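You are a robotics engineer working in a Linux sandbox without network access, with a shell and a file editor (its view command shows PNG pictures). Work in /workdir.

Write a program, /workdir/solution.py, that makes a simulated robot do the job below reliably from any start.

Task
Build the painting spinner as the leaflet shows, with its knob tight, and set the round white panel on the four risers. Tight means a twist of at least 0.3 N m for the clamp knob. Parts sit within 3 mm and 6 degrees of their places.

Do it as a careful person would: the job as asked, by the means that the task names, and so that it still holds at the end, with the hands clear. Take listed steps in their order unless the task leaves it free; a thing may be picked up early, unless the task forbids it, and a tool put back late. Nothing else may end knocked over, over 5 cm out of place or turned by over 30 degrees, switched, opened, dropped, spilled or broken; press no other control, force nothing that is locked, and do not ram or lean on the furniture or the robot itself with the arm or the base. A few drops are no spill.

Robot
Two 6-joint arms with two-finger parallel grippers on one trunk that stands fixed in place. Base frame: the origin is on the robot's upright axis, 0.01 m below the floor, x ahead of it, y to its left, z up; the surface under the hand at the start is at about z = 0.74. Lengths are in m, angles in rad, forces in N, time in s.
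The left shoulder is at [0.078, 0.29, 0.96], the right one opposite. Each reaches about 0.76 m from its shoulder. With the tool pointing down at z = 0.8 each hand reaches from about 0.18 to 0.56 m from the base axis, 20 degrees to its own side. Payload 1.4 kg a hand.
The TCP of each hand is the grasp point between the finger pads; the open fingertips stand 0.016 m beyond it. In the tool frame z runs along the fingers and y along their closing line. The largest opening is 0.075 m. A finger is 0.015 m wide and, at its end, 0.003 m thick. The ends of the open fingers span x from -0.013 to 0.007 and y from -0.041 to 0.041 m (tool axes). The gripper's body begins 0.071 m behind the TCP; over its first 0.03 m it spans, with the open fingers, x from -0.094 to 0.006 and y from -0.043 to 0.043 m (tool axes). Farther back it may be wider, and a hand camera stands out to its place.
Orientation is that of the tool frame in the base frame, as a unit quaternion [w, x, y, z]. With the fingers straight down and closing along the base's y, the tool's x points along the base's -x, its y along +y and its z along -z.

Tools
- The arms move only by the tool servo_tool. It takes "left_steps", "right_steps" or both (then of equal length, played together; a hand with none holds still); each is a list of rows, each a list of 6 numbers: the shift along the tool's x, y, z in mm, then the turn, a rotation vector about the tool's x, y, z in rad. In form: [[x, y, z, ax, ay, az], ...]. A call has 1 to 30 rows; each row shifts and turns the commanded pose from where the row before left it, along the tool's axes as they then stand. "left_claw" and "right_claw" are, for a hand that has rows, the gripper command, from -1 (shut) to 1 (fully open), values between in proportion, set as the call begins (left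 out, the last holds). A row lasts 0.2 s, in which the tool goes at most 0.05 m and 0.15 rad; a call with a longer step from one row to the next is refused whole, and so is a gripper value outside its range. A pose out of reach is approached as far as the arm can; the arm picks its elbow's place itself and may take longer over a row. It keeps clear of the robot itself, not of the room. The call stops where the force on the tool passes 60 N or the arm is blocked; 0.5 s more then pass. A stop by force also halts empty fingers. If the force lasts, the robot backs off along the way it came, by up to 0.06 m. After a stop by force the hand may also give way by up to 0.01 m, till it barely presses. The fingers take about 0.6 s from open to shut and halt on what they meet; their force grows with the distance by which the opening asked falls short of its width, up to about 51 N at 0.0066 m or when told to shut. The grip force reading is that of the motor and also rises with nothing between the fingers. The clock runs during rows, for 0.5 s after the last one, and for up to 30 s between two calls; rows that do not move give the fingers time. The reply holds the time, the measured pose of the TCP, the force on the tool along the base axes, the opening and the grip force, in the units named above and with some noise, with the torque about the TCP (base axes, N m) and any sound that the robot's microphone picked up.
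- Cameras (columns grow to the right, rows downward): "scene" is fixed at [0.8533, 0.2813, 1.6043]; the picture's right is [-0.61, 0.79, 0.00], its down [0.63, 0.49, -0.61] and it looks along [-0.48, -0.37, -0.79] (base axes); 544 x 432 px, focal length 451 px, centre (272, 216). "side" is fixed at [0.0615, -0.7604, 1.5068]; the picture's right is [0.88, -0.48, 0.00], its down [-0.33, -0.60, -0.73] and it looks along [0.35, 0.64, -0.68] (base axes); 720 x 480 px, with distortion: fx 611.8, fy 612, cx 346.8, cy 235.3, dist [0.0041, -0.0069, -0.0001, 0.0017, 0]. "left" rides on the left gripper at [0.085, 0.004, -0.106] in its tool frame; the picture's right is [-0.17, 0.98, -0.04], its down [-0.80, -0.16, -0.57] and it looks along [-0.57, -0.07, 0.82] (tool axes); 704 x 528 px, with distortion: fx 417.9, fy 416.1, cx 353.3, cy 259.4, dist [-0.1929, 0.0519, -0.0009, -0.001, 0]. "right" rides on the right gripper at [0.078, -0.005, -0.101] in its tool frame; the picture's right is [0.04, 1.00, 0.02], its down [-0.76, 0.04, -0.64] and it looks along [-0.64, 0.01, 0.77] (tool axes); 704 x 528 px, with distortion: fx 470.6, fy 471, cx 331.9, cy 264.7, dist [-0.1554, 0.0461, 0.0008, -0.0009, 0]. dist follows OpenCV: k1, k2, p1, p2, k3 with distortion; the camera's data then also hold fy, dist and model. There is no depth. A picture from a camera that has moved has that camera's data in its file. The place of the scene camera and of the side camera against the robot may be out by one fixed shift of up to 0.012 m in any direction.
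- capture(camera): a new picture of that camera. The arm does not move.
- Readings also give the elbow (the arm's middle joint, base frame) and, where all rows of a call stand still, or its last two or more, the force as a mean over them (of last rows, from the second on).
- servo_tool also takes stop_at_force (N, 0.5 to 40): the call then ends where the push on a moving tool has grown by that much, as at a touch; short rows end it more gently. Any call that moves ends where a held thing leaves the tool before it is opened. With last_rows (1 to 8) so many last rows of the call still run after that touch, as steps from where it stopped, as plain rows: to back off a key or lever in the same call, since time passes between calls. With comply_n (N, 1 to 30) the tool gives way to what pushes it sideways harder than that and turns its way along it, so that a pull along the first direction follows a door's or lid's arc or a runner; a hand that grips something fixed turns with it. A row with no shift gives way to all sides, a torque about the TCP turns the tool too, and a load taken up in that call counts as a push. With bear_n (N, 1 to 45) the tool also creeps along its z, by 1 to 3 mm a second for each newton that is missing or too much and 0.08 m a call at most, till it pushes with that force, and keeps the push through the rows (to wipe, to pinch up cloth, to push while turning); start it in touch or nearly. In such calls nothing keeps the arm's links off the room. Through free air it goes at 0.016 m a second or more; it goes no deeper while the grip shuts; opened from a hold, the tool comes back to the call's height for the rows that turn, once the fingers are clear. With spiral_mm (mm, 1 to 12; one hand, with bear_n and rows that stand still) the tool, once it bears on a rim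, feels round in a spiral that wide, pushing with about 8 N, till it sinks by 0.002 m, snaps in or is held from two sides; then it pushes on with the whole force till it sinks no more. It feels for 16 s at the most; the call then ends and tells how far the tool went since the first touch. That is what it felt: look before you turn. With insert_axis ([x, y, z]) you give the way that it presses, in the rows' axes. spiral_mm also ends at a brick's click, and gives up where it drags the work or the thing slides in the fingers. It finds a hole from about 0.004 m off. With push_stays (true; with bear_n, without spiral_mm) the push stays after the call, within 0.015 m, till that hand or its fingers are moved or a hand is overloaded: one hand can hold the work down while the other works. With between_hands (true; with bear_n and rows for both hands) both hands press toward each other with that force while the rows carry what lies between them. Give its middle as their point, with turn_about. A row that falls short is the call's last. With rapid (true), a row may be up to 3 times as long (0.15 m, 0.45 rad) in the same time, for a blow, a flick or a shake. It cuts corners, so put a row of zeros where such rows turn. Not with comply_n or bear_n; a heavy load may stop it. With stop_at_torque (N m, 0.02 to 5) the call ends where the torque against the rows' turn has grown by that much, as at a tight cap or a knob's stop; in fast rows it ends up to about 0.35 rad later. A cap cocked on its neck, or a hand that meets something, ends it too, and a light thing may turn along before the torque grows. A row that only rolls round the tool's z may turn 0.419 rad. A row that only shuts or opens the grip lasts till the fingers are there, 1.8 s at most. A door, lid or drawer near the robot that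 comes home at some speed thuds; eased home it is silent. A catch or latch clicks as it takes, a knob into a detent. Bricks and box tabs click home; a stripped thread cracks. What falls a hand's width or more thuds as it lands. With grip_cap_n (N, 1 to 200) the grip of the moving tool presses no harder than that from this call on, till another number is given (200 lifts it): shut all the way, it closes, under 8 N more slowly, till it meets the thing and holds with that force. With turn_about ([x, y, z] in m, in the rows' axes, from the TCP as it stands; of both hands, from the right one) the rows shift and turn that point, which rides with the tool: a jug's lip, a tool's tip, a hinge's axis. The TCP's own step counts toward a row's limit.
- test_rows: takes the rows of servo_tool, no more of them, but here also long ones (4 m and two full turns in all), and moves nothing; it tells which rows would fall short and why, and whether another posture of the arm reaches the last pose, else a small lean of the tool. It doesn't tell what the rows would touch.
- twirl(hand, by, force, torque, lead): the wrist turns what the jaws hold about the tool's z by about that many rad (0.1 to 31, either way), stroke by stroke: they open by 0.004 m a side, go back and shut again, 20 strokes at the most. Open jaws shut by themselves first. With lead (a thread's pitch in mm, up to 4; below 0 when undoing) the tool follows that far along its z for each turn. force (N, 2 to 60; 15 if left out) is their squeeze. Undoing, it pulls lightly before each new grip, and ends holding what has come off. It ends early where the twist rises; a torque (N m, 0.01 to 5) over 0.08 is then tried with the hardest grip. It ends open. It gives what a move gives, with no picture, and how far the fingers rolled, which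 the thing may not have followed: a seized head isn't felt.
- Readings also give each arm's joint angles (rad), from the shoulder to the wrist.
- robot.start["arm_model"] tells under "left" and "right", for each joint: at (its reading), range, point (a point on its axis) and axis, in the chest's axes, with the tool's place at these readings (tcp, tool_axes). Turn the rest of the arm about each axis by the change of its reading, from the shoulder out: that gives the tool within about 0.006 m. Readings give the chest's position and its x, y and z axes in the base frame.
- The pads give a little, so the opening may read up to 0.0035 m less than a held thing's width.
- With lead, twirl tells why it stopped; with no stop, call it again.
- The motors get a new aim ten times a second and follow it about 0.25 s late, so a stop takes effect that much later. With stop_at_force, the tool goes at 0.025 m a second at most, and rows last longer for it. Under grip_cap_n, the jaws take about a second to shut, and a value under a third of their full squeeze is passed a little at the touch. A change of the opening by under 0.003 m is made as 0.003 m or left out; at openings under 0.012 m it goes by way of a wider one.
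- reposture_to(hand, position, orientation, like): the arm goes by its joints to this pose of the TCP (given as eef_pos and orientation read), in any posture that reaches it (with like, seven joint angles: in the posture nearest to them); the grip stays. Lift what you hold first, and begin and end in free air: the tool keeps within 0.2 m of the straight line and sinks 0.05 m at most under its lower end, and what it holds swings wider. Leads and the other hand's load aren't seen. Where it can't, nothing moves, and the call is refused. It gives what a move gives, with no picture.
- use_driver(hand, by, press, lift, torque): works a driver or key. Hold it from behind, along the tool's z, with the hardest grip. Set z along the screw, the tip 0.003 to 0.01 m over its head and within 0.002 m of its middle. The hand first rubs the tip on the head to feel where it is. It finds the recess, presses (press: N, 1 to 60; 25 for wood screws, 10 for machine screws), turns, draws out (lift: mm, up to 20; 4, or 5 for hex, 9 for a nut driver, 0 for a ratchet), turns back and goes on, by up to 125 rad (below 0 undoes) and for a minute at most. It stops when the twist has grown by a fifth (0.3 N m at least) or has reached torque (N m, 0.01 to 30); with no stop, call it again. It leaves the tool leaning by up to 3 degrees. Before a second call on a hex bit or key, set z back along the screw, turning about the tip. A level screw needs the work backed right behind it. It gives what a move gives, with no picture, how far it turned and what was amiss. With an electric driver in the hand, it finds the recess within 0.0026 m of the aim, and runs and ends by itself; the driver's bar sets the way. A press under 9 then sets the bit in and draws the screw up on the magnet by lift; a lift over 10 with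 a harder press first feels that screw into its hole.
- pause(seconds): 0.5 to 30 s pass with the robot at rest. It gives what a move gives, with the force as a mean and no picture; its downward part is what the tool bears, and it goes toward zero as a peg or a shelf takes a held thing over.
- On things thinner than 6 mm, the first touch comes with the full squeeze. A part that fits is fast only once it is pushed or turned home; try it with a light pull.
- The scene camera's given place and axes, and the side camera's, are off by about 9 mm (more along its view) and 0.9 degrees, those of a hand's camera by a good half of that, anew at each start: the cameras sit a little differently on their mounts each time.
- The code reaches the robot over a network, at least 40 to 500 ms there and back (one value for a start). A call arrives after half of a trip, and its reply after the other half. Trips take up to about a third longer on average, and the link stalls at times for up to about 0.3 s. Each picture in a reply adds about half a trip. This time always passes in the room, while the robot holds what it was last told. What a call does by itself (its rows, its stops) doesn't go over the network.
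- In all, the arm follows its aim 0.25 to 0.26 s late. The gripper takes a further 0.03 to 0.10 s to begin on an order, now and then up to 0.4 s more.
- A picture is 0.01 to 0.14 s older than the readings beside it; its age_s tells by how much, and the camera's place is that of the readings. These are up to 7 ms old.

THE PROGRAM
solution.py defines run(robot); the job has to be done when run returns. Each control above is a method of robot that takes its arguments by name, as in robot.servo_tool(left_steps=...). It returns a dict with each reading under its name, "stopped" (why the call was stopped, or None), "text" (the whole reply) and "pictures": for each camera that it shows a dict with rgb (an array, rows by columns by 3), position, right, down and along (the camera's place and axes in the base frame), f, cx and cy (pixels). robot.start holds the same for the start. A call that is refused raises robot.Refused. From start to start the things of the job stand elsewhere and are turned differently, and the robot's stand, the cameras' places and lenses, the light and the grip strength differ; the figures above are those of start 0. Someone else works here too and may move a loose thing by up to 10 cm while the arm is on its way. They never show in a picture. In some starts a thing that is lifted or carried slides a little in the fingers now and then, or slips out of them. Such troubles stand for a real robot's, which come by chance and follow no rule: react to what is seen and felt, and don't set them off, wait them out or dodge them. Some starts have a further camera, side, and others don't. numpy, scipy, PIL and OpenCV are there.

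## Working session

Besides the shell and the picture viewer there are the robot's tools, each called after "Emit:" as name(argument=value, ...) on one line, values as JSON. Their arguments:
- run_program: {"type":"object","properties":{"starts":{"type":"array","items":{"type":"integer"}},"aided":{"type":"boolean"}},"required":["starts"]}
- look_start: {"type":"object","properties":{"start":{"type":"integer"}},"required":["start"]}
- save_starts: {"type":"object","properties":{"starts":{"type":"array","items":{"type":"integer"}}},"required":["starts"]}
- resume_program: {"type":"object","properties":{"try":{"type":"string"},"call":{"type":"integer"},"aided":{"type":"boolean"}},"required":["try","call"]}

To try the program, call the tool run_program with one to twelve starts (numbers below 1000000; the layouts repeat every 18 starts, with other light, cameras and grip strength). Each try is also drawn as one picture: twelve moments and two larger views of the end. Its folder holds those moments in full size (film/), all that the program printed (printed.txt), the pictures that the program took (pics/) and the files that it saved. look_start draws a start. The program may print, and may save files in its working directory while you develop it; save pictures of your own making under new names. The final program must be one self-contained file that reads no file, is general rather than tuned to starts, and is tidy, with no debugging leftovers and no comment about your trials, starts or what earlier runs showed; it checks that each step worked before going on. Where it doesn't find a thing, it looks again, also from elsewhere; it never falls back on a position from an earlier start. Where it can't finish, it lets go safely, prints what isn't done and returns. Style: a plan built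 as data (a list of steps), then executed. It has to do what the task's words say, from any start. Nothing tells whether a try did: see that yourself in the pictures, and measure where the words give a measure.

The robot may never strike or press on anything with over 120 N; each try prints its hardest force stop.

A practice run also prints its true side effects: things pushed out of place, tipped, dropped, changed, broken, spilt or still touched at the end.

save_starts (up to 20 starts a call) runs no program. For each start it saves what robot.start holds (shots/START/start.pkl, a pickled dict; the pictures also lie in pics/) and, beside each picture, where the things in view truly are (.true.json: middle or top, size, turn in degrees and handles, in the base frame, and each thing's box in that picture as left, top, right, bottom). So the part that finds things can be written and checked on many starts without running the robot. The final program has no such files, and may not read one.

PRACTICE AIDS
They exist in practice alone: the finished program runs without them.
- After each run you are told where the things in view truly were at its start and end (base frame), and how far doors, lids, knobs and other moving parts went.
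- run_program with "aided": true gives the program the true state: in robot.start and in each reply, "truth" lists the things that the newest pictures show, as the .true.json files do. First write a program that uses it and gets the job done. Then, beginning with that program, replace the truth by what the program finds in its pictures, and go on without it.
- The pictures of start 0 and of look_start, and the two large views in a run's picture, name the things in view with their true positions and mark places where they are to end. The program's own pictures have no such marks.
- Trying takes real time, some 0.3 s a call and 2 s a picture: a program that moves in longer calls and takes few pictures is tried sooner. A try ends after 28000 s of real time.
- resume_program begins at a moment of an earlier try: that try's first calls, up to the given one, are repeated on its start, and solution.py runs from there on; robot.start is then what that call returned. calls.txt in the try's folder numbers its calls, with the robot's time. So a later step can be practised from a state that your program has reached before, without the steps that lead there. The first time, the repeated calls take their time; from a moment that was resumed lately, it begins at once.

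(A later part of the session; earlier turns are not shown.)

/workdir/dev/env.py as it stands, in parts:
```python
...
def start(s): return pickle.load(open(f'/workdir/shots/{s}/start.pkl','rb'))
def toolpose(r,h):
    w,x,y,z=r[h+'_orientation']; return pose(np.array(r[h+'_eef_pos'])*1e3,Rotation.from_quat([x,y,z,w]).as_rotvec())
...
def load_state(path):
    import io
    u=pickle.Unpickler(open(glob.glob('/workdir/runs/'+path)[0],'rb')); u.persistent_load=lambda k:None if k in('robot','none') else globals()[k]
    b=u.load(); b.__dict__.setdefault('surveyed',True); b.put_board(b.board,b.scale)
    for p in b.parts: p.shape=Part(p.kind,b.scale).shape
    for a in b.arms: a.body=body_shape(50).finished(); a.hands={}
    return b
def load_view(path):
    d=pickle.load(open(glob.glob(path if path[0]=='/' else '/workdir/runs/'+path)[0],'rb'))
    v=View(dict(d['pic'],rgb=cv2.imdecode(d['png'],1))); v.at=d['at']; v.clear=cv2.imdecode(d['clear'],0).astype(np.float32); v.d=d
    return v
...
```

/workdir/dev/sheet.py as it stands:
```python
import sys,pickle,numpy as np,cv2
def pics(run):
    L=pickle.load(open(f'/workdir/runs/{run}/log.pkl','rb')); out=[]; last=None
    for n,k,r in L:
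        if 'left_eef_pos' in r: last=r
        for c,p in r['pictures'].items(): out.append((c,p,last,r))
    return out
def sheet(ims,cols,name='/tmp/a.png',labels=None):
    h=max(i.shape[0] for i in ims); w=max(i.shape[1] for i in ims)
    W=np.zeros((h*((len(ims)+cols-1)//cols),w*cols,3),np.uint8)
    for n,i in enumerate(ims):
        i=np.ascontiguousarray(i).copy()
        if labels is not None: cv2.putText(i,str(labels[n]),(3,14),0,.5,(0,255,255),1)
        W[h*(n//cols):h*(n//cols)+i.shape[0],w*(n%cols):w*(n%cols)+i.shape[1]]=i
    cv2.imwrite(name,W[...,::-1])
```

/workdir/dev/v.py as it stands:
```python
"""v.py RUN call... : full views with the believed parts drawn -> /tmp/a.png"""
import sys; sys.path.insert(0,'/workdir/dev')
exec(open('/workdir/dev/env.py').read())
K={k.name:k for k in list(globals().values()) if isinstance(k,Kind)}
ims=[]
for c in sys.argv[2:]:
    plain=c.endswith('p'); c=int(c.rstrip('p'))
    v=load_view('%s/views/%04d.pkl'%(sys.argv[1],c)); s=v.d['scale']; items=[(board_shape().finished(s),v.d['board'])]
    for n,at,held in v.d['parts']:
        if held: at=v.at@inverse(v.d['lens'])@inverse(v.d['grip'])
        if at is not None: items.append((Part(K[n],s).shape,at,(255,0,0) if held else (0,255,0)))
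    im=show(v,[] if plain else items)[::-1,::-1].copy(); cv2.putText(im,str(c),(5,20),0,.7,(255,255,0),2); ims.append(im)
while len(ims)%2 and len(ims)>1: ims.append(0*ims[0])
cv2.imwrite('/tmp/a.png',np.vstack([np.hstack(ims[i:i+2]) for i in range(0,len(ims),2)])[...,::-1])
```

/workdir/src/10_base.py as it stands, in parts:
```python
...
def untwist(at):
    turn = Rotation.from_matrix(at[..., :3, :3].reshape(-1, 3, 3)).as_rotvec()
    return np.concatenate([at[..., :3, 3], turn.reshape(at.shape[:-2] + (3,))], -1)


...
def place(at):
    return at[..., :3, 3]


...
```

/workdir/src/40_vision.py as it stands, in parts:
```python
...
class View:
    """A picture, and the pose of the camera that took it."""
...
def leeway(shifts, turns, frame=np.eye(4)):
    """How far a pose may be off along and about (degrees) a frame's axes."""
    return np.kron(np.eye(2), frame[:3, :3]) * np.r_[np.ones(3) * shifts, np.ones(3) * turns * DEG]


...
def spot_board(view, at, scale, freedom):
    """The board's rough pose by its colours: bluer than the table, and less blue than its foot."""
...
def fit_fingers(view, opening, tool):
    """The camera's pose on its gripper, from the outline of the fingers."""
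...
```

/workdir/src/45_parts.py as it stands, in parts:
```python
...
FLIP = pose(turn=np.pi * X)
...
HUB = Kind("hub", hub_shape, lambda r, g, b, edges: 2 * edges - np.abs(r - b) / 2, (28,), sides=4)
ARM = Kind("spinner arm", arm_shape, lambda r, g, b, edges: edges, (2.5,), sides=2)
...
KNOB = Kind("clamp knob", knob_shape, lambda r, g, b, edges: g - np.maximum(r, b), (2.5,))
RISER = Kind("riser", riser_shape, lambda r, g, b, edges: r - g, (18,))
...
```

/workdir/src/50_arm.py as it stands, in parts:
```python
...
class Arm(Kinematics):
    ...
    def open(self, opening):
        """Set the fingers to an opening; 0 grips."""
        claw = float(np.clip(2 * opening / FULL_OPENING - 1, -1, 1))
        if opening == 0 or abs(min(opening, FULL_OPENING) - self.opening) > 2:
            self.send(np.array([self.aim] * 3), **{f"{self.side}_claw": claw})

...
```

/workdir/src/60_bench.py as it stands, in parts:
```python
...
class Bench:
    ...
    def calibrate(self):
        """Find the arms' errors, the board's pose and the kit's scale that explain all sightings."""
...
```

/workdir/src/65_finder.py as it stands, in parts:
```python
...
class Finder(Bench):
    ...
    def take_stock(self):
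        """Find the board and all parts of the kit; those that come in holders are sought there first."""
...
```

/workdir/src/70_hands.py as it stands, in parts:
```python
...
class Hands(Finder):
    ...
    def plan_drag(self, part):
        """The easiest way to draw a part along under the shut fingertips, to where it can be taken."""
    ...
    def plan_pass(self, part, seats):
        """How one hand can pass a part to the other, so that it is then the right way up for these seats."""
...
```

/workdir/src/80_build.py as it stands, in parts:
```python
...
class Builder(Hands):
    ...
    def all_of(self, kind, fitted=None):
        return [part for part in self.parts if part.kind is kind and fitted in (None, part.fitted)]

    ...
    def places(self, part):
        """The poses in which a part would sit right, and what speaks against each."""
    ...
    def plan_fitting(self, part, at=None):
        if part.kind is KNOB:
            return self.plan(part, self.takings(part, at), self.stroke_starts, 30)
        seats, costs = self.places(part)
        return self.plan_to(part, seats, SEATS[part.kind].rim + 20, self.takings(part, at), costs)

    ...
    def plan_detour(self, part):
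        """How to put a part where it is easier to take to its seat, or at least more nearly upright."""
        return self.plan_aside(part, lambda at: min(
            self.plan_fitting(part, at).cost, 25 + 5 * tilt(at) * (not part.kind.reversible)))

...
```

```bash
cd /workdir; W=170 dev/tr 030_start118 248 323 "tie\| turn \| rotor \|sink"; grep -a "spot washer" runs/030_start118/trace.txt | cut -c1-100; grep -ah "confirm washer" runs/0{25,26,30}_*/trace.txt | awk '{print $1,$7,$8,$NF}' | tr '\n' ';'; echo; cat runs/030_start125/calls.txt | tail -8; ls -la --time-style=full-iso runs/030_start125/ runs/030_start125/views | tail -32 | awk '{print $7,$9}' | tr '\n' ' '; ls -la --time-style=full-iso runs/030_start123/trace.txt; grep -a CHECKPOINT runs/030_start1*/trace.txt | grep -a "find the\|panel" | sed 's/.*start//' | cut -c1-100; cd dev; python v.py 030_start118 253p
```

```text
248 foot .62 233 [1.28 1.68 .37]
248 fit#38 seated spinner arm sc .55 n559 [466. -66.4 855.3] tilt 179.9 [.38 -.21 -.18 -.03 .08 -.12] ['ar(471 -54 851 y-109 t180)']
248 CHECKPOINT lay the other arm across it, notch down wall 909 cpu 94
248 take washer left 2.86 lean 31.99 32.00
253 fit#39 confirm washer sc .26 n100 [422.8 207.3 767.1] tilt .0 [.08 .5 0.] [.17]
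253 TROUBLE put the washer on the stud the washer is not where it was ['fit_part', 'take', 'reach_for', 'approach', 'refresh', 'refresh']
253 CHECKPOINT trouble wall 922 cpu 96
263 foot .71 500 [.05 .23 .56]
323 fit#40 found washer sc .43 n364 [420.4 207.9 753.5] tilt .0
323 fetch washer plan_detour 8.29
323 take washer left 8.29 lean 24.00 24.00
271 t505   spot washer [424. 203. 753.] 0.62 (0.24, 221, 0)
271 t505   spot washer [597. 322. 737.] 0.56 (0.42, 104, 2)
271 t505   spot washer [435. -24. 737.] 0.56 (0.38, 52, 1)
271 t505   spot washer [247. 193. 737.] 0.44 (0.46, 107, 1)
271 t505   spot washer [248.  43. 737.] 0.42 (0.49, 107, 1)
279 t524   spot washer [424. 203. 753.] 0.62 (0.24, 222, 0)
279 t524   spot washer [435. -24. 737.] 0.60 (0.37, 211, 2)
279 t524   spot washer [597. 322. 737.] 0.56 (0.43, 104, 2)
279 t524   spot washer [ 350. -232.  753.] 0.46 (0.4, 26, 0)
279 t524   spot washer [291. 265. 737.] 0.41 (0.74, 108, 1)
285 t537   spot washer [427. 203. 753.] 0.64 (0.29, 293, 1)
285 t537   spot washer [435. -24. 737.] 0.60 (0.37, 211, 2)
285 t537   spot washer [597. 322. 737.] 0.56 (0.43, 104, 2)
285 t537   spot washer [ 350. -232.  753.] 0.48 (0.4, 26, 0)
285 t537   spot washer [ 410. -241.  753.] 0.41 (0.0, 0, 0)
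323 t611   spot washer [424. 206. 753.] 0.81 (0.43, 364, 5)
323 t611   spot washer [594. 319. 737.] 0.65 (0.42, 169, 2)
342 t683   spot washer [427. 203. 753.] 0.61 (0.25, 219, 0)
342 t683   spot washer [432. -27. 737.] 0.60 (0.35, 50, 1)
342 t683   spot washer [597. 322. 737.] 0.52 (0.44, 102, 2)
342 t683   spot washer [247. 211. 737.] 0.45 (0.42, 105, 1)
342 t683   spot washer [248.  43. 737.] 0.39 (0.5, 108, 1)
349 t701   spot washer [427. 203. 753.] 0.61 (0.25, 219, 0)
349 t701   spot washer [420. -37. 737.] 0.59 (0.46, 196, 2)
349 t701   spot washer [597. 322. 737.] 0.52 (0.44, 102, 2)
349 t701   spot washer [ 350. -232.  753.] 0.40 (0.38, 26, 0)
349 t701   spot washer [279. 256. 753.] 0.39 (0.71, 107, 1)
355 t715   spot washer [427. 203. 753.] 0.63 (0.29, 291, 1)
355 t715   spot washer [420. -37. 737.] 0.60 (0.46, 196, 2)
355 t715   spot washer [597. 322. 737.] 0.52 (0.44, 102, 2)
355 t715   spot washer [ 410. -244.  753.] 0.38 (0.33, 94, 1)
355 t715   spot washer [ 350. -232.  753.] 0.37 (0.38, 26, 0)
362 t730   spot washer [424. 206. 753.] 0.66 (0.32, 362, 2)
362 t730   spot washer [594. 319. 737.] 0.46 (0.43, 151, 3)
362 t730   spot washer [ 533. -282.  753.] 0.43 (0.51, 9, 0)
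362 t730   spot washer [ 508. -123.  737.] 0.39 (0.41, 7, 0)
362 t730   spot washer [ 338. -223.  737.] 0.39 (0.2, 8, 0)
41 0.41 n500 [0.41];492 0.53 n100 [0.53];41 0.54 n503 [0.54];339 0.38 n99 [0.38];41 0.51 n504 [0.51];258 0.45 n99 [0.45];41 0.49 n505 [0.49];286 0.34 n100 [0.23];41 0.40 n504 [0.4];323 0.38 n100 [0.38];41 0.47 n504 [0.47];260 0.49 n99 [0.49];41 0.39 n502 [0.39];327 0.46 n99 [0.24];41 0.52 n495 [0.52];323 0.40 n100 [0.31];41 0.43 n453 [0.43];289 0.40 n99 [0.26];41 0.45 n501 [0.45];330 0.37 n99 [0.37];41 0.46 n501 [0.46];375 0.51 n100 [0.51];41 0.47 n503 [0.47];325 0.39 n99 [0.39];41 0.45 n503 [0.45];253 0.26 n100 [0.17];326 0.21 n81 [0.22];366 0.44 n50 [0.44];41 0.43 n502 [0.43];289 0.54 n99 [0.26];41 0.51 n504 [0.51];285 0.43 n100 [0.28];41 0.47 n500 [0.47];291 0.47 n99 [0.28];41 0.51 n504 [0.51];246 0.30 n100 [0.37];41 0.44 n503 [0.44];
37 57.8 s capture
38 59.8 s servo_tool
39 59.9 s capture
40 63.3 s servo_tool
41 63.4 s capture
42 68.3 s servo_tool
43 71.5 s servo_tool
44 71.6 s capture
00:24:14.994873090 film 00:00:00.000000000 film.png 00:21:21.102865755 fits 00:24:08.930872834 pics 00:20:08.350242500 printed.txt 00:21:28.998866088 servo.pkl 00:20:07.849840902 solution.py 00:21:23.826865870 trace.txt 00:21:15.590865523 views       00:21:15.590865523 . 00:24:15.298873103 .. 00:21:15.906755210 0006.pkl 00:21:16.178770145 0008.pkl 00:21:16.446783627 0010.pkl 00:21:16.791400093 0012.pkl 00:21:17.102863176 0014.pkl 00:21:17.362827792 0016.pkl 00:21:17.710842911 0018.pkl 00:21:18.018882521 0020.pkl 00:21:18.314847833 0023.pkl 00:21:18.546767119 0025.pkl 00:21:18.734855563 0027.pkl 00:21:18.990773416 0029.pkl 00:21:19.226798485 0031.pkl 00:21:19.378743794 0033.pkl 00:21:19.542779341 0035.pkl 00:21:19.662742077 0037.pkl 00:21:19.794828191 0039.pkl 00:21:19.962764052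 0041.pkl -rw-r--r-- 1 agent agent 45604 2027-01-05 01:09:08.162379496 +0000 runs/030_start123/trace.txt
110/trace.txt:48 t88 CHECKPOINT find the parts wall 370 cpu 58
110/trace.txt:807 t1800 CHECKPOINT lay the panel on the risers wall 3224 cpu 187
115/trace.txt:48 t78 CHECKPOINT find the parts wall 366 cpu 60
115/trace.txt:687 t1394 CHECKPOINT lay the panel on the risers wall 2578 cpu 175
118/trace.txt:48 t79 CHECKPOINT find the parts wall 374 cpu 65
119/trace.txt:41 t74 CHECKPOINT find the parts wall 373 cpu 61
119/trace.txt:734 t1617 CHECKPOINT lay the panel on the risers wall 3043 cpu 182
121/trace.txt:41 t67 CHECKPOINT find the parts wall 343 cpu 65
121/trace.txt:669 t1354 CHECKPOINT lay the panel on the risers wall 2547 cpu 178
122/trace.txt:48 t75 CHECKPOINT find the parts wall 404 cpu 76
122/trace.txt:725 t1457 CHECKPOINT lay the panel on the risers wall 2827 cpu 213
123/trace.txt:48 t84 CHECKPOINT find the parts wall 376 cpu 65
123/trace.txt:663 t1428 CHECKPOINT lay the panel on the risers wall 2938 cpu 163
```

View /tmp/a.png

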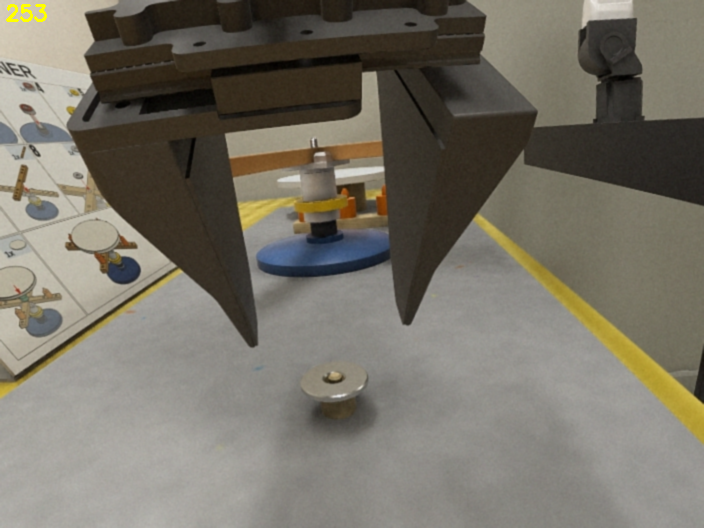

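```bash
cd /workdir/dev; sed -n '40,200p' env.py | cut -c1-220; cat fake.py | head -70 | cut -c1-200; sed -n 1,120p ../src/30_shapes.py
```

```text
def survey_of(s,run='013',redo=False):
    d=f'/workdir/runs/{run}_start{s}'; b=load_state(f'{run}_start{s}/states/42.pkl'); vs=[load_view(f) for f in sorted(glob.glob(d+'/views/*.pkl'))]
    T=pickle.load(open(d+'/truth.pkl','rb'))
    if redo:
        b.sightings=[]; b.surveyed=False; b.put_board(pose(place(b.board)+[10,5,5]),.96)
        for a in b.arms: a.errors=a.errors*0
        for v in vs*2:
            v.arm=b.arms[v.d['side']=='left']; v.read=v.d['read']; b.sightings=[x for x in b.sightings if x[1] is not v.read]; v.at=v.arm.truly(v.read)@v.arm.lens; b.register(v)
    r=np.array(sorted(t['centre'] for t in T if 'riser' in t['name']))*1e3; f=[t for t in T if 'foot' in t['name']][0]
    W=b.board@inverse(pose([f['centre'][0]*1e3,f['centre'][1]*1e3,f['foot_top_z'][0]*1e3],Z*heading(r[-1]-r[0])))
    for t in T: t['p']=carry(W,np.array([t['centre']])*1e3)[0]
    return b,vs,T,norm(r[-1]-r[0])/165
def servo(run):
    out=[]
    with open(f'/workdir/runs/{run}/servo.pkl','rb') as f:
        while True:
            try: out.append(pickle.load(f))
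            except EOFError: return out
def why(b,a,p,grip,at=None):
    at=p.at if at is None else at; tool=at@grip
    poses=np.concatenate([raised(tool,[3,13,28]),backed(raised(tool,3),[20,APPROACH])]); h=a.hand(min(75,p.width(grip)+9)); read=a.reading(poses)
    wrist=carry(poses@inverse(read),a.bones(a.joints(read))[:,-3:]); out=[]
    for n,s,w in [('board',b.board_shape,b.board),('room',b.room_shape,b.board)]+[(q.kind.name,q.shape,q.at) for q in b.parts if q is not p and q.at is not None]:
        g=h.apart(poses,s,w); ww=s.distance(carry(inverse(w),wrist)).min(1)-42; bb=a.body.apart(poses,s,w)
        if g.min()<2.5: out.append('%s hand%s'%(n,g.round()))
        if ww.min()<2.5: out.append('%s wrist%.0f'%(n,ww.min()))
        if bb.min()<4: out.append('%s body%.0f'%(n,bb.min()))
    t=h.apart(read,b.TRUNK,np.eye(4)).min()
    if t<3: out.append('trunk %.0f'%t)
    o=a.body.distance(carry(inverse(grip),p.shape.skin)).min()
    if o<4: out.append('own %.0f'%o)
    return '; '.join(out)
def explain(b,p,n=8):
    G,D=p.grips()
    for a in b.arms:
        s=b.strain(a,p.at@G,25); c=D[:,None]+s+4*np.abs((p.at@G)[...,2,1]); print(a.side,'reachable',np.isfinite(c).sum())
        for k in np.argsort(c,axis=None)[:n]:
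            i=np.unravel_index(k,c.shape)
            if np.isfinite(c[i]): t=p.at@G[i]; print('  ',[int(x) for x in i],'c %.1f lean %.0f rel %.0f roll %.0f'%(c[i],180-tilt(t)/DEG,180-tilt(G[i])/DEG,np.arcsin(t[2,1])/DEG),'sq %.1f'%b.squeeze(a,p,p.at,G[i])[0],wh
def top(b,size=520,extra=()):
    im=np.full((int(size*.62),size,3),255,np.uint8); k=size/1350
    P=lambda p:np.c_[(700-p[:,1])*k,(850-p[:,0])*k].round().astype(np.int32)
    items=[(b.board_shape,b.board,(160,160,160)),(b.room_shape,b.board,(200,200,100)),(b.TRUNK,np.eye(4),(0,0,0))]+[(p.shape,p.at,(200,0,0) if 5<tilt(p.at)/DEG<175 else (0,0,200)) for p in b.parts]+[(*e,(0,160,0)) for e 
    for s,at,c in items:
        for so in s.solids: cv2.polylines(im,[cv2.convexHull(P(carry(at,so)))],True,c,1,cv2.LINE_AA)
    for p in b.parts: cv2.putText(im,p.kind.name.split()[-1][0],tuple(P(place(p.at)[None])[0]+[6,-4]),0,.4,(0,0,0))
    for a in b.arms: cv2.circle(im,tuple(P(a.root[None])[0]),3,(0,0,0),-1); cv2.circle(im,tuple(P(a.root[None])[0]),int(600*k),(220,220,220),1)
    return im
"""planning-only run with perfect perception"""
exec(open('/workdir/dev/env.py').read())
import traceback as _tb
exec(compile(open('/workdir/src/90_run.py').read(),'90_run','exec'))
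LOG=[]; V=os.environ.get('V')
def trace(*a):
    if V: print(*a)
    if a[0]=='take': LOG.append('%s:%s%.1f/%.0f/%.0f'%(a[1].split()[-1][:4],a[2][0],a[3],a[5],a[6]))
    if a[0]=='spin': LOG.append('spin%.0f'%a[1])
    if a[0]=='brace': LOG.append('br%d'%a[1])
    if a[0]=='take panel': LOG.append('pan%.1f'%a[1])
    if a[0]=='TROUBLE': LOG.append('\n  !! %s %s\n'%(a[2],a[3][-3:]))
def trace_fit(*a): pass
def true_of(*a): return ''
def checkpoint(*a): pass
class R:
    class Refused(Exception): pass
def send(s,aims,**o):
    if s.slack(s.joints(aims)).min()<-.0: raise Trouble('OUT OF REACH %s %s %s'%(s.side,(s.joints(aims)/DEG).round().tolist(),[(f.name,f.lineno) for f in _tb.extract_stack()][-7:-3]))
    s.aim=s.read=aims[-1]; s.force=np.zeros(3); s.moment=np.array([0,0,s.b.knob_turned/20*(s.b.knob_twist<.55 and not o)])
    for k,v in o.items(): s.opening=max((v+1)*37.5,5)
Arm.send=send; Arm.holds=lambda s,w=None:True
Builder.look=lambda s,a,at_load=False:None
Builder.sight_spinner=lambda *a:None; Builder.sight_load=lambda *a:True; Builder.sits=lambda *a:True
def confirm(s,p,v,g,r=0): p.at,p.lost=g,False; return True
def search(s,p): p.at,p.lost=p.settled(p.at,s.board[2,3]),False
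Builder.confirm=confirm; Builder.search=search
_sa=Hands.set_aside
def sa(s,plan): _sa(s,plan); LOG.append('ASIDE(%.0f>%.0f)'%(tilt(plan.goal)/DEG,tilt(plan.part.at)/DEG))
Hands.set_aside=sa
_dr=Hands.drag
def dr(s,plan): LOG.append('DRAG%s'%(place(plan.goal)-place(plan.part.at))[:2].round()); _dr(s,plan); plan.part.at=plan.goal
Hands.drag=dr
def scan(v,sh,poses,*a): return poses
def fit(v,sh,at,*a): return Fit(at,.7,500,3,None)
def best_fit(v,sh,g,*a): return fit(v,sh,g[0])
NAMES=dict(foot=FOOT,riser=RISER,washer=WASHER,panel=PANEL,knob=KNOB,shield=SHIELD,bearing=BEARING,arm=ARM,hub=HUB,collar=COLLAR)
def state(s):
    if os.path.exists(f'/workdir/runs/S/{s}.pkl'): b=load_state(f'S/{s}.pkl')
    else:
        b=load_state('S/%d.pkl'%SURVEYS[s%10]); T=truth(s); r=np.array([t['centre'] for t in T['riser']])*1e3; sc=norm(r[-1]-r[0])/165
        Rz=pose(turn=Z*heading(r[-1]-r[0])); b.put_board(pose(r.mean(0)-sc*(Rz[:3,:3]@RACK_HOLES.mean(0)+25.5*Z))@Rz,sc); b.parts=[]
        for n,k in NAMES.items():
            for t in T.get(n,[0]):
                p=Part(k,sc); p.lost=False; b.parts.append(p)
                if k is FOOT: p.at=raised(b.board,p.height/2); continue
                c=np.array(t['centre'])*1e3; ti=t['tilt']; p.at=pose(c,Z*t['yaw']*DEG)@rolls(X,ti)
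                if 3<ti<70:
                    l=carry(inverse(b.board),c[None])[0]/sc; d=np.array([-X,-Y,X,Y])[np.abs(np.r_[l[:2]-BOARD_LOW[:2],l[:2]-BOARD_HIGH[:2]]).argmin()]
                    p.at=pose(c,np.cross(Z,Rz[:3,:3]@d)*ti*DEG)
                elif k is HUB and ti>70: p.at=pose(c,Z*(t['yaw']+180)*DEG)@rolls(X,ti)
                elif ti==90 and s%18==14: p.at[:3,:3]=load_state('S/14.pkl').all_of(k)[0].at[:3,:3]
    b.robot=R
    for a in b.arms: a.b=b; a.aim=a.read=a.forward(b.parked(a)); a.opening=75
    return b
def go(b,steps):
    for st in steps:
        if not carry_out(b,*st): LOG.append('FAILED '+st[0]); return False
    return True
ATTEMPTS=2
_tr=Bench.travel
def parts_room(b,a,q):
    tools=nudged(a.truly(a.forward(q)),a.trim); sh=[('hand',a.hand(),tools)]+([('load',a.load.shape,tools@inverse(a.grip))] if a.load else []); o={}
    for n,s,w in [('board',b.board_shape,b.board),('room',b.room_shape,b.board),('trunk',b.TRUNK,np.eye(4))]+[(p.kind.name,p.shape,p.at) for p in b.parts if p is not a.load]:
        for m,h,P in sh: o[m,n]=np.minimum(o.get((m,n),99),h.apart(P,s,w))
        if n!='trunk': o['wrist',n]=np.minimum(o.get(('wrist',n),99),s.distance(carry(inverse(w),a.bones(q)[:,-3:])).min(1)-42)
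    o['other','']=b.room_between(a,q,[x[1:] for x in sh])
    return {k:v.round().astype(int).tolist() for k,v in o.items() if v.min()<12}
def tr(b,a,goal):
    try: return _tr(b,a,goal)

# ---------------------------------------------------------------- shapes

def bounding_planes(corners):
    """The faces of a convex solid and of the box round it, each as outward normal and offset."""
    normals = np.vstack([np.eye(3), -np.eye(3)])
    box = np.c_[normals, -(corners @ normals.T).max(0)]
    return np.unique(np.vstack([ConvexHull(corners).equations, box]).round(4), axis=0)


class Shape:
    """A rigid thing: convex solids, and the edges by which a camera knows it."""

    def __init__(self, spacing=2.5):
        self.spacing = spacing
        self.points, self.runs = np.zeros((0, 3)), np.zeros((0, 3))
        self.rounds = np.zeros((0, 5))  # point on an upright axis, radius, slope of the wall
        self.solids = []

    def edge(self, points, runs):
        self.points = np.vstack([self.points, points])
        self.runs = np.vstack([self.runs, np.broadcast_to(runs, points.shape)])
        return self

    def steps(self, length):
        count = max(1, round(length / self.spacing))
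        return (np.arange(count)[:, None] + .5) / count

    def line(self, a, b):
        a, b = np.array(a, float), np.array(b, float)
        return self.edge(a + self.steps(norm(b - a)) * (b - a), unit(b - a))

    def circle(self, radius, z, x=0):
        out = level(2 * np.pi * self.steps(max(2 * np.pi * radius, 14 * self.spacing))[:, 0])
        return self.edge(out * radius + [x, 0, z], np.cross(Z, out))

    def solid(self, corners):
        self.solids.append(np.array(corners, float))
        return self

    def cone(self, r0, z0, r1, z1, middle=(0, 0), outlined=True):
        if outlined:
            low, high = np.array([*middle, z0, r0]), np.array([*middle, z1, r1])
            rows = low + self.steps(z1 - z0) * (high - low)
            self.rounds = np.vstack([self.rounds, np.c_[rows, np.full(len(rows), (r1 - r0) / (z1 - z0))]])
        out = level(np.arange(20) * np.pi / 10)
        return self.solid(np.vstack([out * r0 + [*middle, z0], out * r1 + [*middle, z1]]))

    def drum(self, radius, z0, z1):
        return self.cone(radius, z0, radius, z1).circle(radius, z0).circle(radius, z1)

    def box(self, low, high, outlined=True):
        corners = grid(*zip(low, high))
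        for i, bit in product(range(8), (1, 2, 4)):
            if outlined and not i & bit:
                self.line(corners[i], corners[i | bit])
        return self.solid(corners)

    def join(self, other, at):
        """Add another shape, turned about the upright axis or flipped."""
        self.edge(carry(at, other.points), other.runs @ at[:3, :3].T)
        self.rounds = np.vstack([self.rounds, np.c_[carry(at, other.rounds[:, :3]), other.rounds[:, 3:]]])
        self.solids += [carry(at, corners) for corners in other.solids]
        return self

    def finished(self, scale=1., lower=0.):
        """This shape lowered and scaled, with its faces and surface points worked out."""
        self.points = (self.points - lower * Z) * scale
        self.rounds = (self.rounds - [0, 0, lower, 0, 0]) * [scale, scale, scale, scale, 1]
        self.solids = [(corners - lower * Z) * scale for corners in self.solids]
        self.corners = np.vstack(self.solids)
        self.skin = np.vstack([self.corners, self.points[::3]])
        self.size = norm(self.corners, axis=1).max()
        self.faces = [bounding_planes(corners) for corners in self.solids]
        return self

    def hides(self, points, eye, margin=-.2):
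        """Which points the solids, grown by the margin, hide from the eye."""
        hidden = np.zeros(len(points), bool)
        for faces in self.faces:
            here = points @ faces[:, :3].T + faces[:, 3] - margin
            there = faces[:, :3] @ eye + faces[:, 3] - margin
            cut = here / (here - there + 1e-9)
            hidden |= (np.where(here > there, cut, 0).max(1).clip(0)
                       < np.where(here < there, cut, 1).min(1).clip(None, 1))
        return hidden

    def distance(self, points):
        """A lower bound on each point's distance from the solids, negative inside."""
        return np.min([(points @ f[:, :3].T + f[:, 3]).max(-1) for f in self.faces], axis=0)

    def apart(self, poses, other, at, enough=40.):
        """The gap to another shape, for each of these poses."""
        between = inverse(at) @ poses
        gaps = np.full(len(poses), enough)
        near = ((self.distance(place(inverse(between))) < other.size + enough)
                & (other.distance(place(between)) < self.size + enough))
        if near.any():
            gaps[near] = np.minimum(other.distance(carry(between[near], self.skin)).min(1),
                                    self.distance(carry(inverse(between[near]), other.skin)).min(1))
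        return np.minimum(gaps, enough)

    def outline(self, eye):
        """Points on the edges that the eye sees, and the edges' directions there."""
        middle, radius, slope = self.rounds[:, :3], self.rounds[:, 3], self.rounds[:, 4]
        sight = eye - middle
        half = np.arccos(np.clip((radius + slope * sight[:, 2]) / norm(sight[:, :2], axis=1), -1, 1))
        points, runs = [self.points], [self.runs]
        for sign in (-1, 1):
            out = level(heading(sight) + sign * half)
            points.append(middle + radius[:, None] * out)
            runs.append(unit(Z + slope[:, None] * out))
        points, runs = np.vstack(points), np.vstack(runs)
        seen = ~self.hides(points, eye) & (np.abs(dot(runs, unit(eye - points))) < .97)
        return points[seen], runs[seen]


# The kit at full size; the board's frame is on its top, in the middle of the foot.
BOARD_LOW, BOARD_HIGH = np.array([-180, -430, -16]), np.array([160, 430, 0])
FOOT_RADIUS, BOSS_TOP, SPINDLE_TOP = 75, 23, 88
```

```bash
cd /workdir/dev; cat > t_mem.py <<'EOF'
exec(open('/workdir/dev/env.py').read())
import resource,tracemalloc
def trace(*a): pass
def trace_fit(tag,v,p,f,*m): print(' ',tag,p.kind.name,'%.2f'%f.score,f.count,place(f.at).round(), 'peak',tracemalloc.get_traced_memory()[1]>>20); tracemalloc.reset_peak()
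def rss(t): print(t,resource.getrusage(0).ru_maxrss>>10,'peak',tracemalloc.get_traced_memory()[1]>>20); tracemalloc.reset_peak()
tracemalloc.start(); rss('base')
S=start(0); v=View(S['pictures']['left']); print(untwist(fit_fingers(v,75,toolpose(S,'left')))); rss('fingers')
run='030_start118'; b=load_state(run+'/states/48.pkl'); vs=[load_view(f) for f in sorted(glob.glob(f'/workdir/runs/{run}/views/*.pkl'))[:21]]; rss('views')
b.survey=lambda:vs; b.take_stock(); rss('stock')
spot_board(vs[0],b.board,b.scale,leeway(3,1)); rss('spot_board'); b.calibrate(); rss('cal')
p=b.all_of(ARM)[0]; b.all_of(HUB)[0].fitted=True; b.plan_pass(p,b.places(p)[0]@FLIP); rss('pass')
b.plan_detour(b.all_of(KNOB)[0]); rss('detour'); b.plan_fitting(b.all_of(RISER)[0]); rss('riser'); b.plan_drag(b.all_of(KNOB)[0]); rss('drag')
EOF
OMP_NUM_THREADS=1 python t_mem.py
```

```text
base 83 peak 0
[ 83.03   1.84 -98.72  -0.48  -0.5    1.69]
fingers 396 peak 275
views 469 peak 374
  confirm foot 0.71 1414 [464. -67. 794.] peak 393
  confirm riser 0.63 508 [ 348. -209.  781.] peak 370
  confirm riser 0.63 493 [ 401. -210.  781.] peak 370
  confirm riser 0.65 502 [ 455. -209.  781.] peak 370
  confirm riser 0.60 488 [ 509. -209.  781.] peak 370
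  confirm washer 0.45 502 [423. 207. 767.] peak 370
  found panel 0.73 682 [ 484. -356.  811.] peak 494
  found clamp knob 0.65 395 [585. 317. 761.] peak 494
  found drip shield 0.54 744 [378. 363. 752.] peak 494
  found ball bearing 0.54 984 [288. 176. 758.] peak 494
  found spinner arm 0.69 1468 [441.  78. 758.] peak 496
  found spinner arm 0.66 1599 [462. 139. 758.] peak 496
  found hub 0.37 1582 [347. 248. 782.] peak 494
  found spacer collar 0.68 588 [510. 183. 760.] peak 494
stock 606 peak 478
spot_board 606 peak 493
cal 606 peak 479
pass 769 peak 655
detour 769 peak 495
riser 769 peak 480
drag 769 peak 479
```

```bash
cd /workdir && grep -n "\.image\|\.hues\|\.clear\|slants\|\.tints" src/*.py | grep -v "^src/40" | cut -c1-170; sed -n 120,225p src/30_shapes.py
```

```text
src/65_finder.py:15:        logs = np.log(view.image + 10)
src/65_finder.py:24:            if view.tints is None:
src/65_finder.py:25:                view.tints = self.tints(view)
src/65_finder.py:28:            total, weights = total + weight[:, None] * sample(view.tints, pixels), weights + weight
FOOT_RADIUS, BOSS_TOP, SPINDLE_TOP = 75, 23, 88
HUB_PLATE, HUB_HEIGHT = 38, 62
ARM_HOLES, ARM_HEIGHT = (78, 106, 134), 14
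RISER_PEG, RISER_SHOULDER, RISER_HEIGHT = 11, 37, 51
RACK_HOLES = np.array([[-37 + 55 * i, -144.6, 4] for i in (-1.5, -.5, .5, 1.5)])
WASHER_PEG = np.array([-39.5, 280, 14])
PANEL_STAND = 55


def board_shape():
    shape = Shape(9).box(BOARD_LOW, BOARD_HIGH, outlined=False)
    top = grid(*zip(BOARD_LOW[:2], BOARD_HIGH[:2]), [0])[[0, 1, 3, 2]]
    for a, b in zip(top, np.roll(top, 1, 0)):
        shape.line(a, b)
    shape.box(RACK_HOLES[0] + [-22, -13, -4], RACK_HOLES[-1] + [22, 13, 11])
    return shape.cone(9, 0, 9, WASHER_PEG[2], WASHER_PEG[:2], outlined=False)


def foot_shape():
    shape = Shape(3.5).drum(FOOT_RADIUS, 0, 10).cone(FOOT_RADIUS, 10, 20, 17.3, outlined=False)
    return shape.drum(20, 17.3, BOSS_TOP).cone(5.9, BOSS_TOP, 5.9, SPINDLE_TOP - 1.6).circle(4.3, SPINDLE_TOP)


def room_shape(scale, clutter):
    """The table, raised by the height of what may lie on it unseen, and the leaflet behind the board."""
    shape = Shape().box((-600, -900, -100), (600, 1200, BOARD_LOW[2] + clutter), outlined=False)
    leaflet = [grid((x, 400), (-210, 210), [z]) for x, z in ((188, -16), (290, 300))]
    return shape.solid(np.vstack(leaflet)).finished(scale)


def trunk_shape():
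    """The beam that bears the arms, with the distance that the robot keeps from it, and the space by the wall."""
    shape = Shape(25).box((-160, -470, 775), (160, 470, 885))
    return shape.box((-300, -1000, 0), (1000, -800, 1500), outlined=False).finished()


def ring_shape(radius, height, *marks):
    shape = Shape(max(1.8, radius / 22)).drum(radius, 0, height)
    for mark, z in product(marks, (0, height)):
        shape.circle(mark, z)
    return shape


def hub_shape():
    shape = Shape().cone(18, 0, 18, 33).circle(18, 0).box((-26, -26, 33), (26, 26, HUB_PLATE))
    square = np.array([X + Y, Y - X, -X - Y, X - Y])
    for post in 19.35 * square:
        low, high, cap = (post + half * square + z * Z for half, z in ((6.65, HUB_PLATE), (6.65, 44.5), (4.65, 47.3)))
        shape.solid(np.vstack([low, high, cap]))
        for i in range(4):
            shape.line(low[i], high[i]).line(high[i], high[i - 1]).line(cap[i], cap[i - 1])
            if norm((low[i] + low[i - 1])[:2] / 2) < norm(post):
                shape.line(low[i], low[i - 1])
    shape.spacing = 1.5
    return shape.cone(3.8, HUB_PLATE, 3.8, HUB_HEIGHT).circle(3, HUB_HEIGHT)


def arm_shape():
    """An arm with its notch up."""
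    shape = Shape(4).box((12.5, -12, 0), (150, 12, ARM_HEIGHT)).box((-150, -12, 0), (-12.5, 12, ARM_HEIGHT))
    shape.box((-13, -12, 0), (13, 12, ARM_HEIGHT / 2)).circle(4.3, 0).circle(4.3, ARM_HEIGHT / 2)
    for x, sign, z in product(ARM_HOLES, (-1, 1), (0, ARM_HEIGHT)):
        shape.circle(4.3, z, sign * x)
    return shape


def knob_shape():
    shape = Shape(1.8).cone(16, 0, 16, 11.3).cone(16, 11.3, 15.5, 14.5).cone(15.5, 14.5, 5, 17, outlined=False)
    return shape.circle(16, 0).circle(15.5, 14.5).circle(4.5, 0)


def riser_shape():
    shape = Shape(2).drum(13, RISER_PEG, RISER_SHOULDER).cone(3.5, 0, 4, RISER_PEG, outlined=False)
    return shape.cone(5, RISER_SHOULDER, 5, 43).cone(5, 43, 2, RISER_HEIGHT)


# A finger in the tool's axes, its pad at y = 0, and the edges of it that its camera sees.
FINGER = np.array([[-44, 0, -39], [-8.2, 0, 14.6], [4.8, 0, 15.9], [6.1, 2.5, 15.5],
                   [8.8, 5.75, -15.2], [11.35, 15.4, -44.9], [12.3, 0, -59.5]])
FINGER_EDGES = ((0, 1), (1, 2), (2, 3), (3, 4), (4, 5), (2, 6))
FINGER_SECTIONS = ((-7.5, 6, 2.6, 15.8), (-28.2, 8.8, 5.8, -15.2), (-62, 13, 22.2, -66))
PAD = np.array([-1, 0, 11])  # the middle of the pads' ends
FULL_OPENING = 75


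def body_shape(opening):
    """The gripper without its fingers, with its camera and the camera's bracket."""
    half = max(46, opening / 2 + 23)
    shape = Shape().box((-102, -half, -100), (18, half, -65), outlined=False)
    shape.cone(35, -200, 35, -100, (-44, 0), outlined=False).box((-20, -7, -128), (84, 7, -112), outlined=False)
    return shape.solid(carry(pose((84, 0, -120), -40 * DEG * Y), grid(*[(-12, 12)] * 3)))


def hand_shape(opening):
    shape = body_shape(opening)
    for sign in (-1, 1):
        def spread(points):
            return (points + opening / 2 * Y) * [1, sign, 1]
        for a, b in FINGER_EDGES:
            shape.line(*spread(FINGER[[a, b]]))
        sections = [spread(grid((x0, x1), (0, thick), [z])) for x0, x1, thick, z in FINGER_SECTIONS]
        shape.solid(np.vstack(sections[:2])).solid(np.vstack(sections[1:]))
    return shape.finished()
```

```bash
cd /workdir && ls && wc -l src/*.py && ls hist runs | head -80 && free -m
```

```text
build.py
dev
hist
pics
runs
shots
solution.py
src
start0
tt.py
   132 src/10_base.py
   105 src/20_kin.py
   223 src/30_shapes.py
   225 src/40_vision.py
   103 src/45_parts.py
   171 src/50_arm.py
   281 src/60_bench.py
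   161 src/65_finder.py
   341 src/70_hands.py
   605 src/80_build.py
    45 src/90_run.py
  2392 total
hist:
018
025

runs:
002_start0
003_start0
005_start0
005_start4
005_start9
006_start0
007_start0
008_start0
009_start0
010_start0
011_start0
012_start0
013_start1
013_start12
013_start13
013_start14
013_start16
013_start25
013_start3
013_start6
013_start8
013_start9
014_start13
015_start13
016_start13
017_start13
017_start2
018_start13
018_start2
019_start2
020_start2
021_start2
022_start1
022_start8
023_start8
024_start8
025_start12
025_start16
025_start3
025_start8
026_start108
026_start109
026_start112
026_start113
026_start114
026_start117
027_start113
028_start113
029_start113
030_start110
030_start115
030_start118
030_start119
030_start121
030_start122
030_start123
030_start125
S
               total        used        free      shared  buff/cache   available
Mem:            3984         314        3424          13         477        3669
Swap:              0           0           0
```

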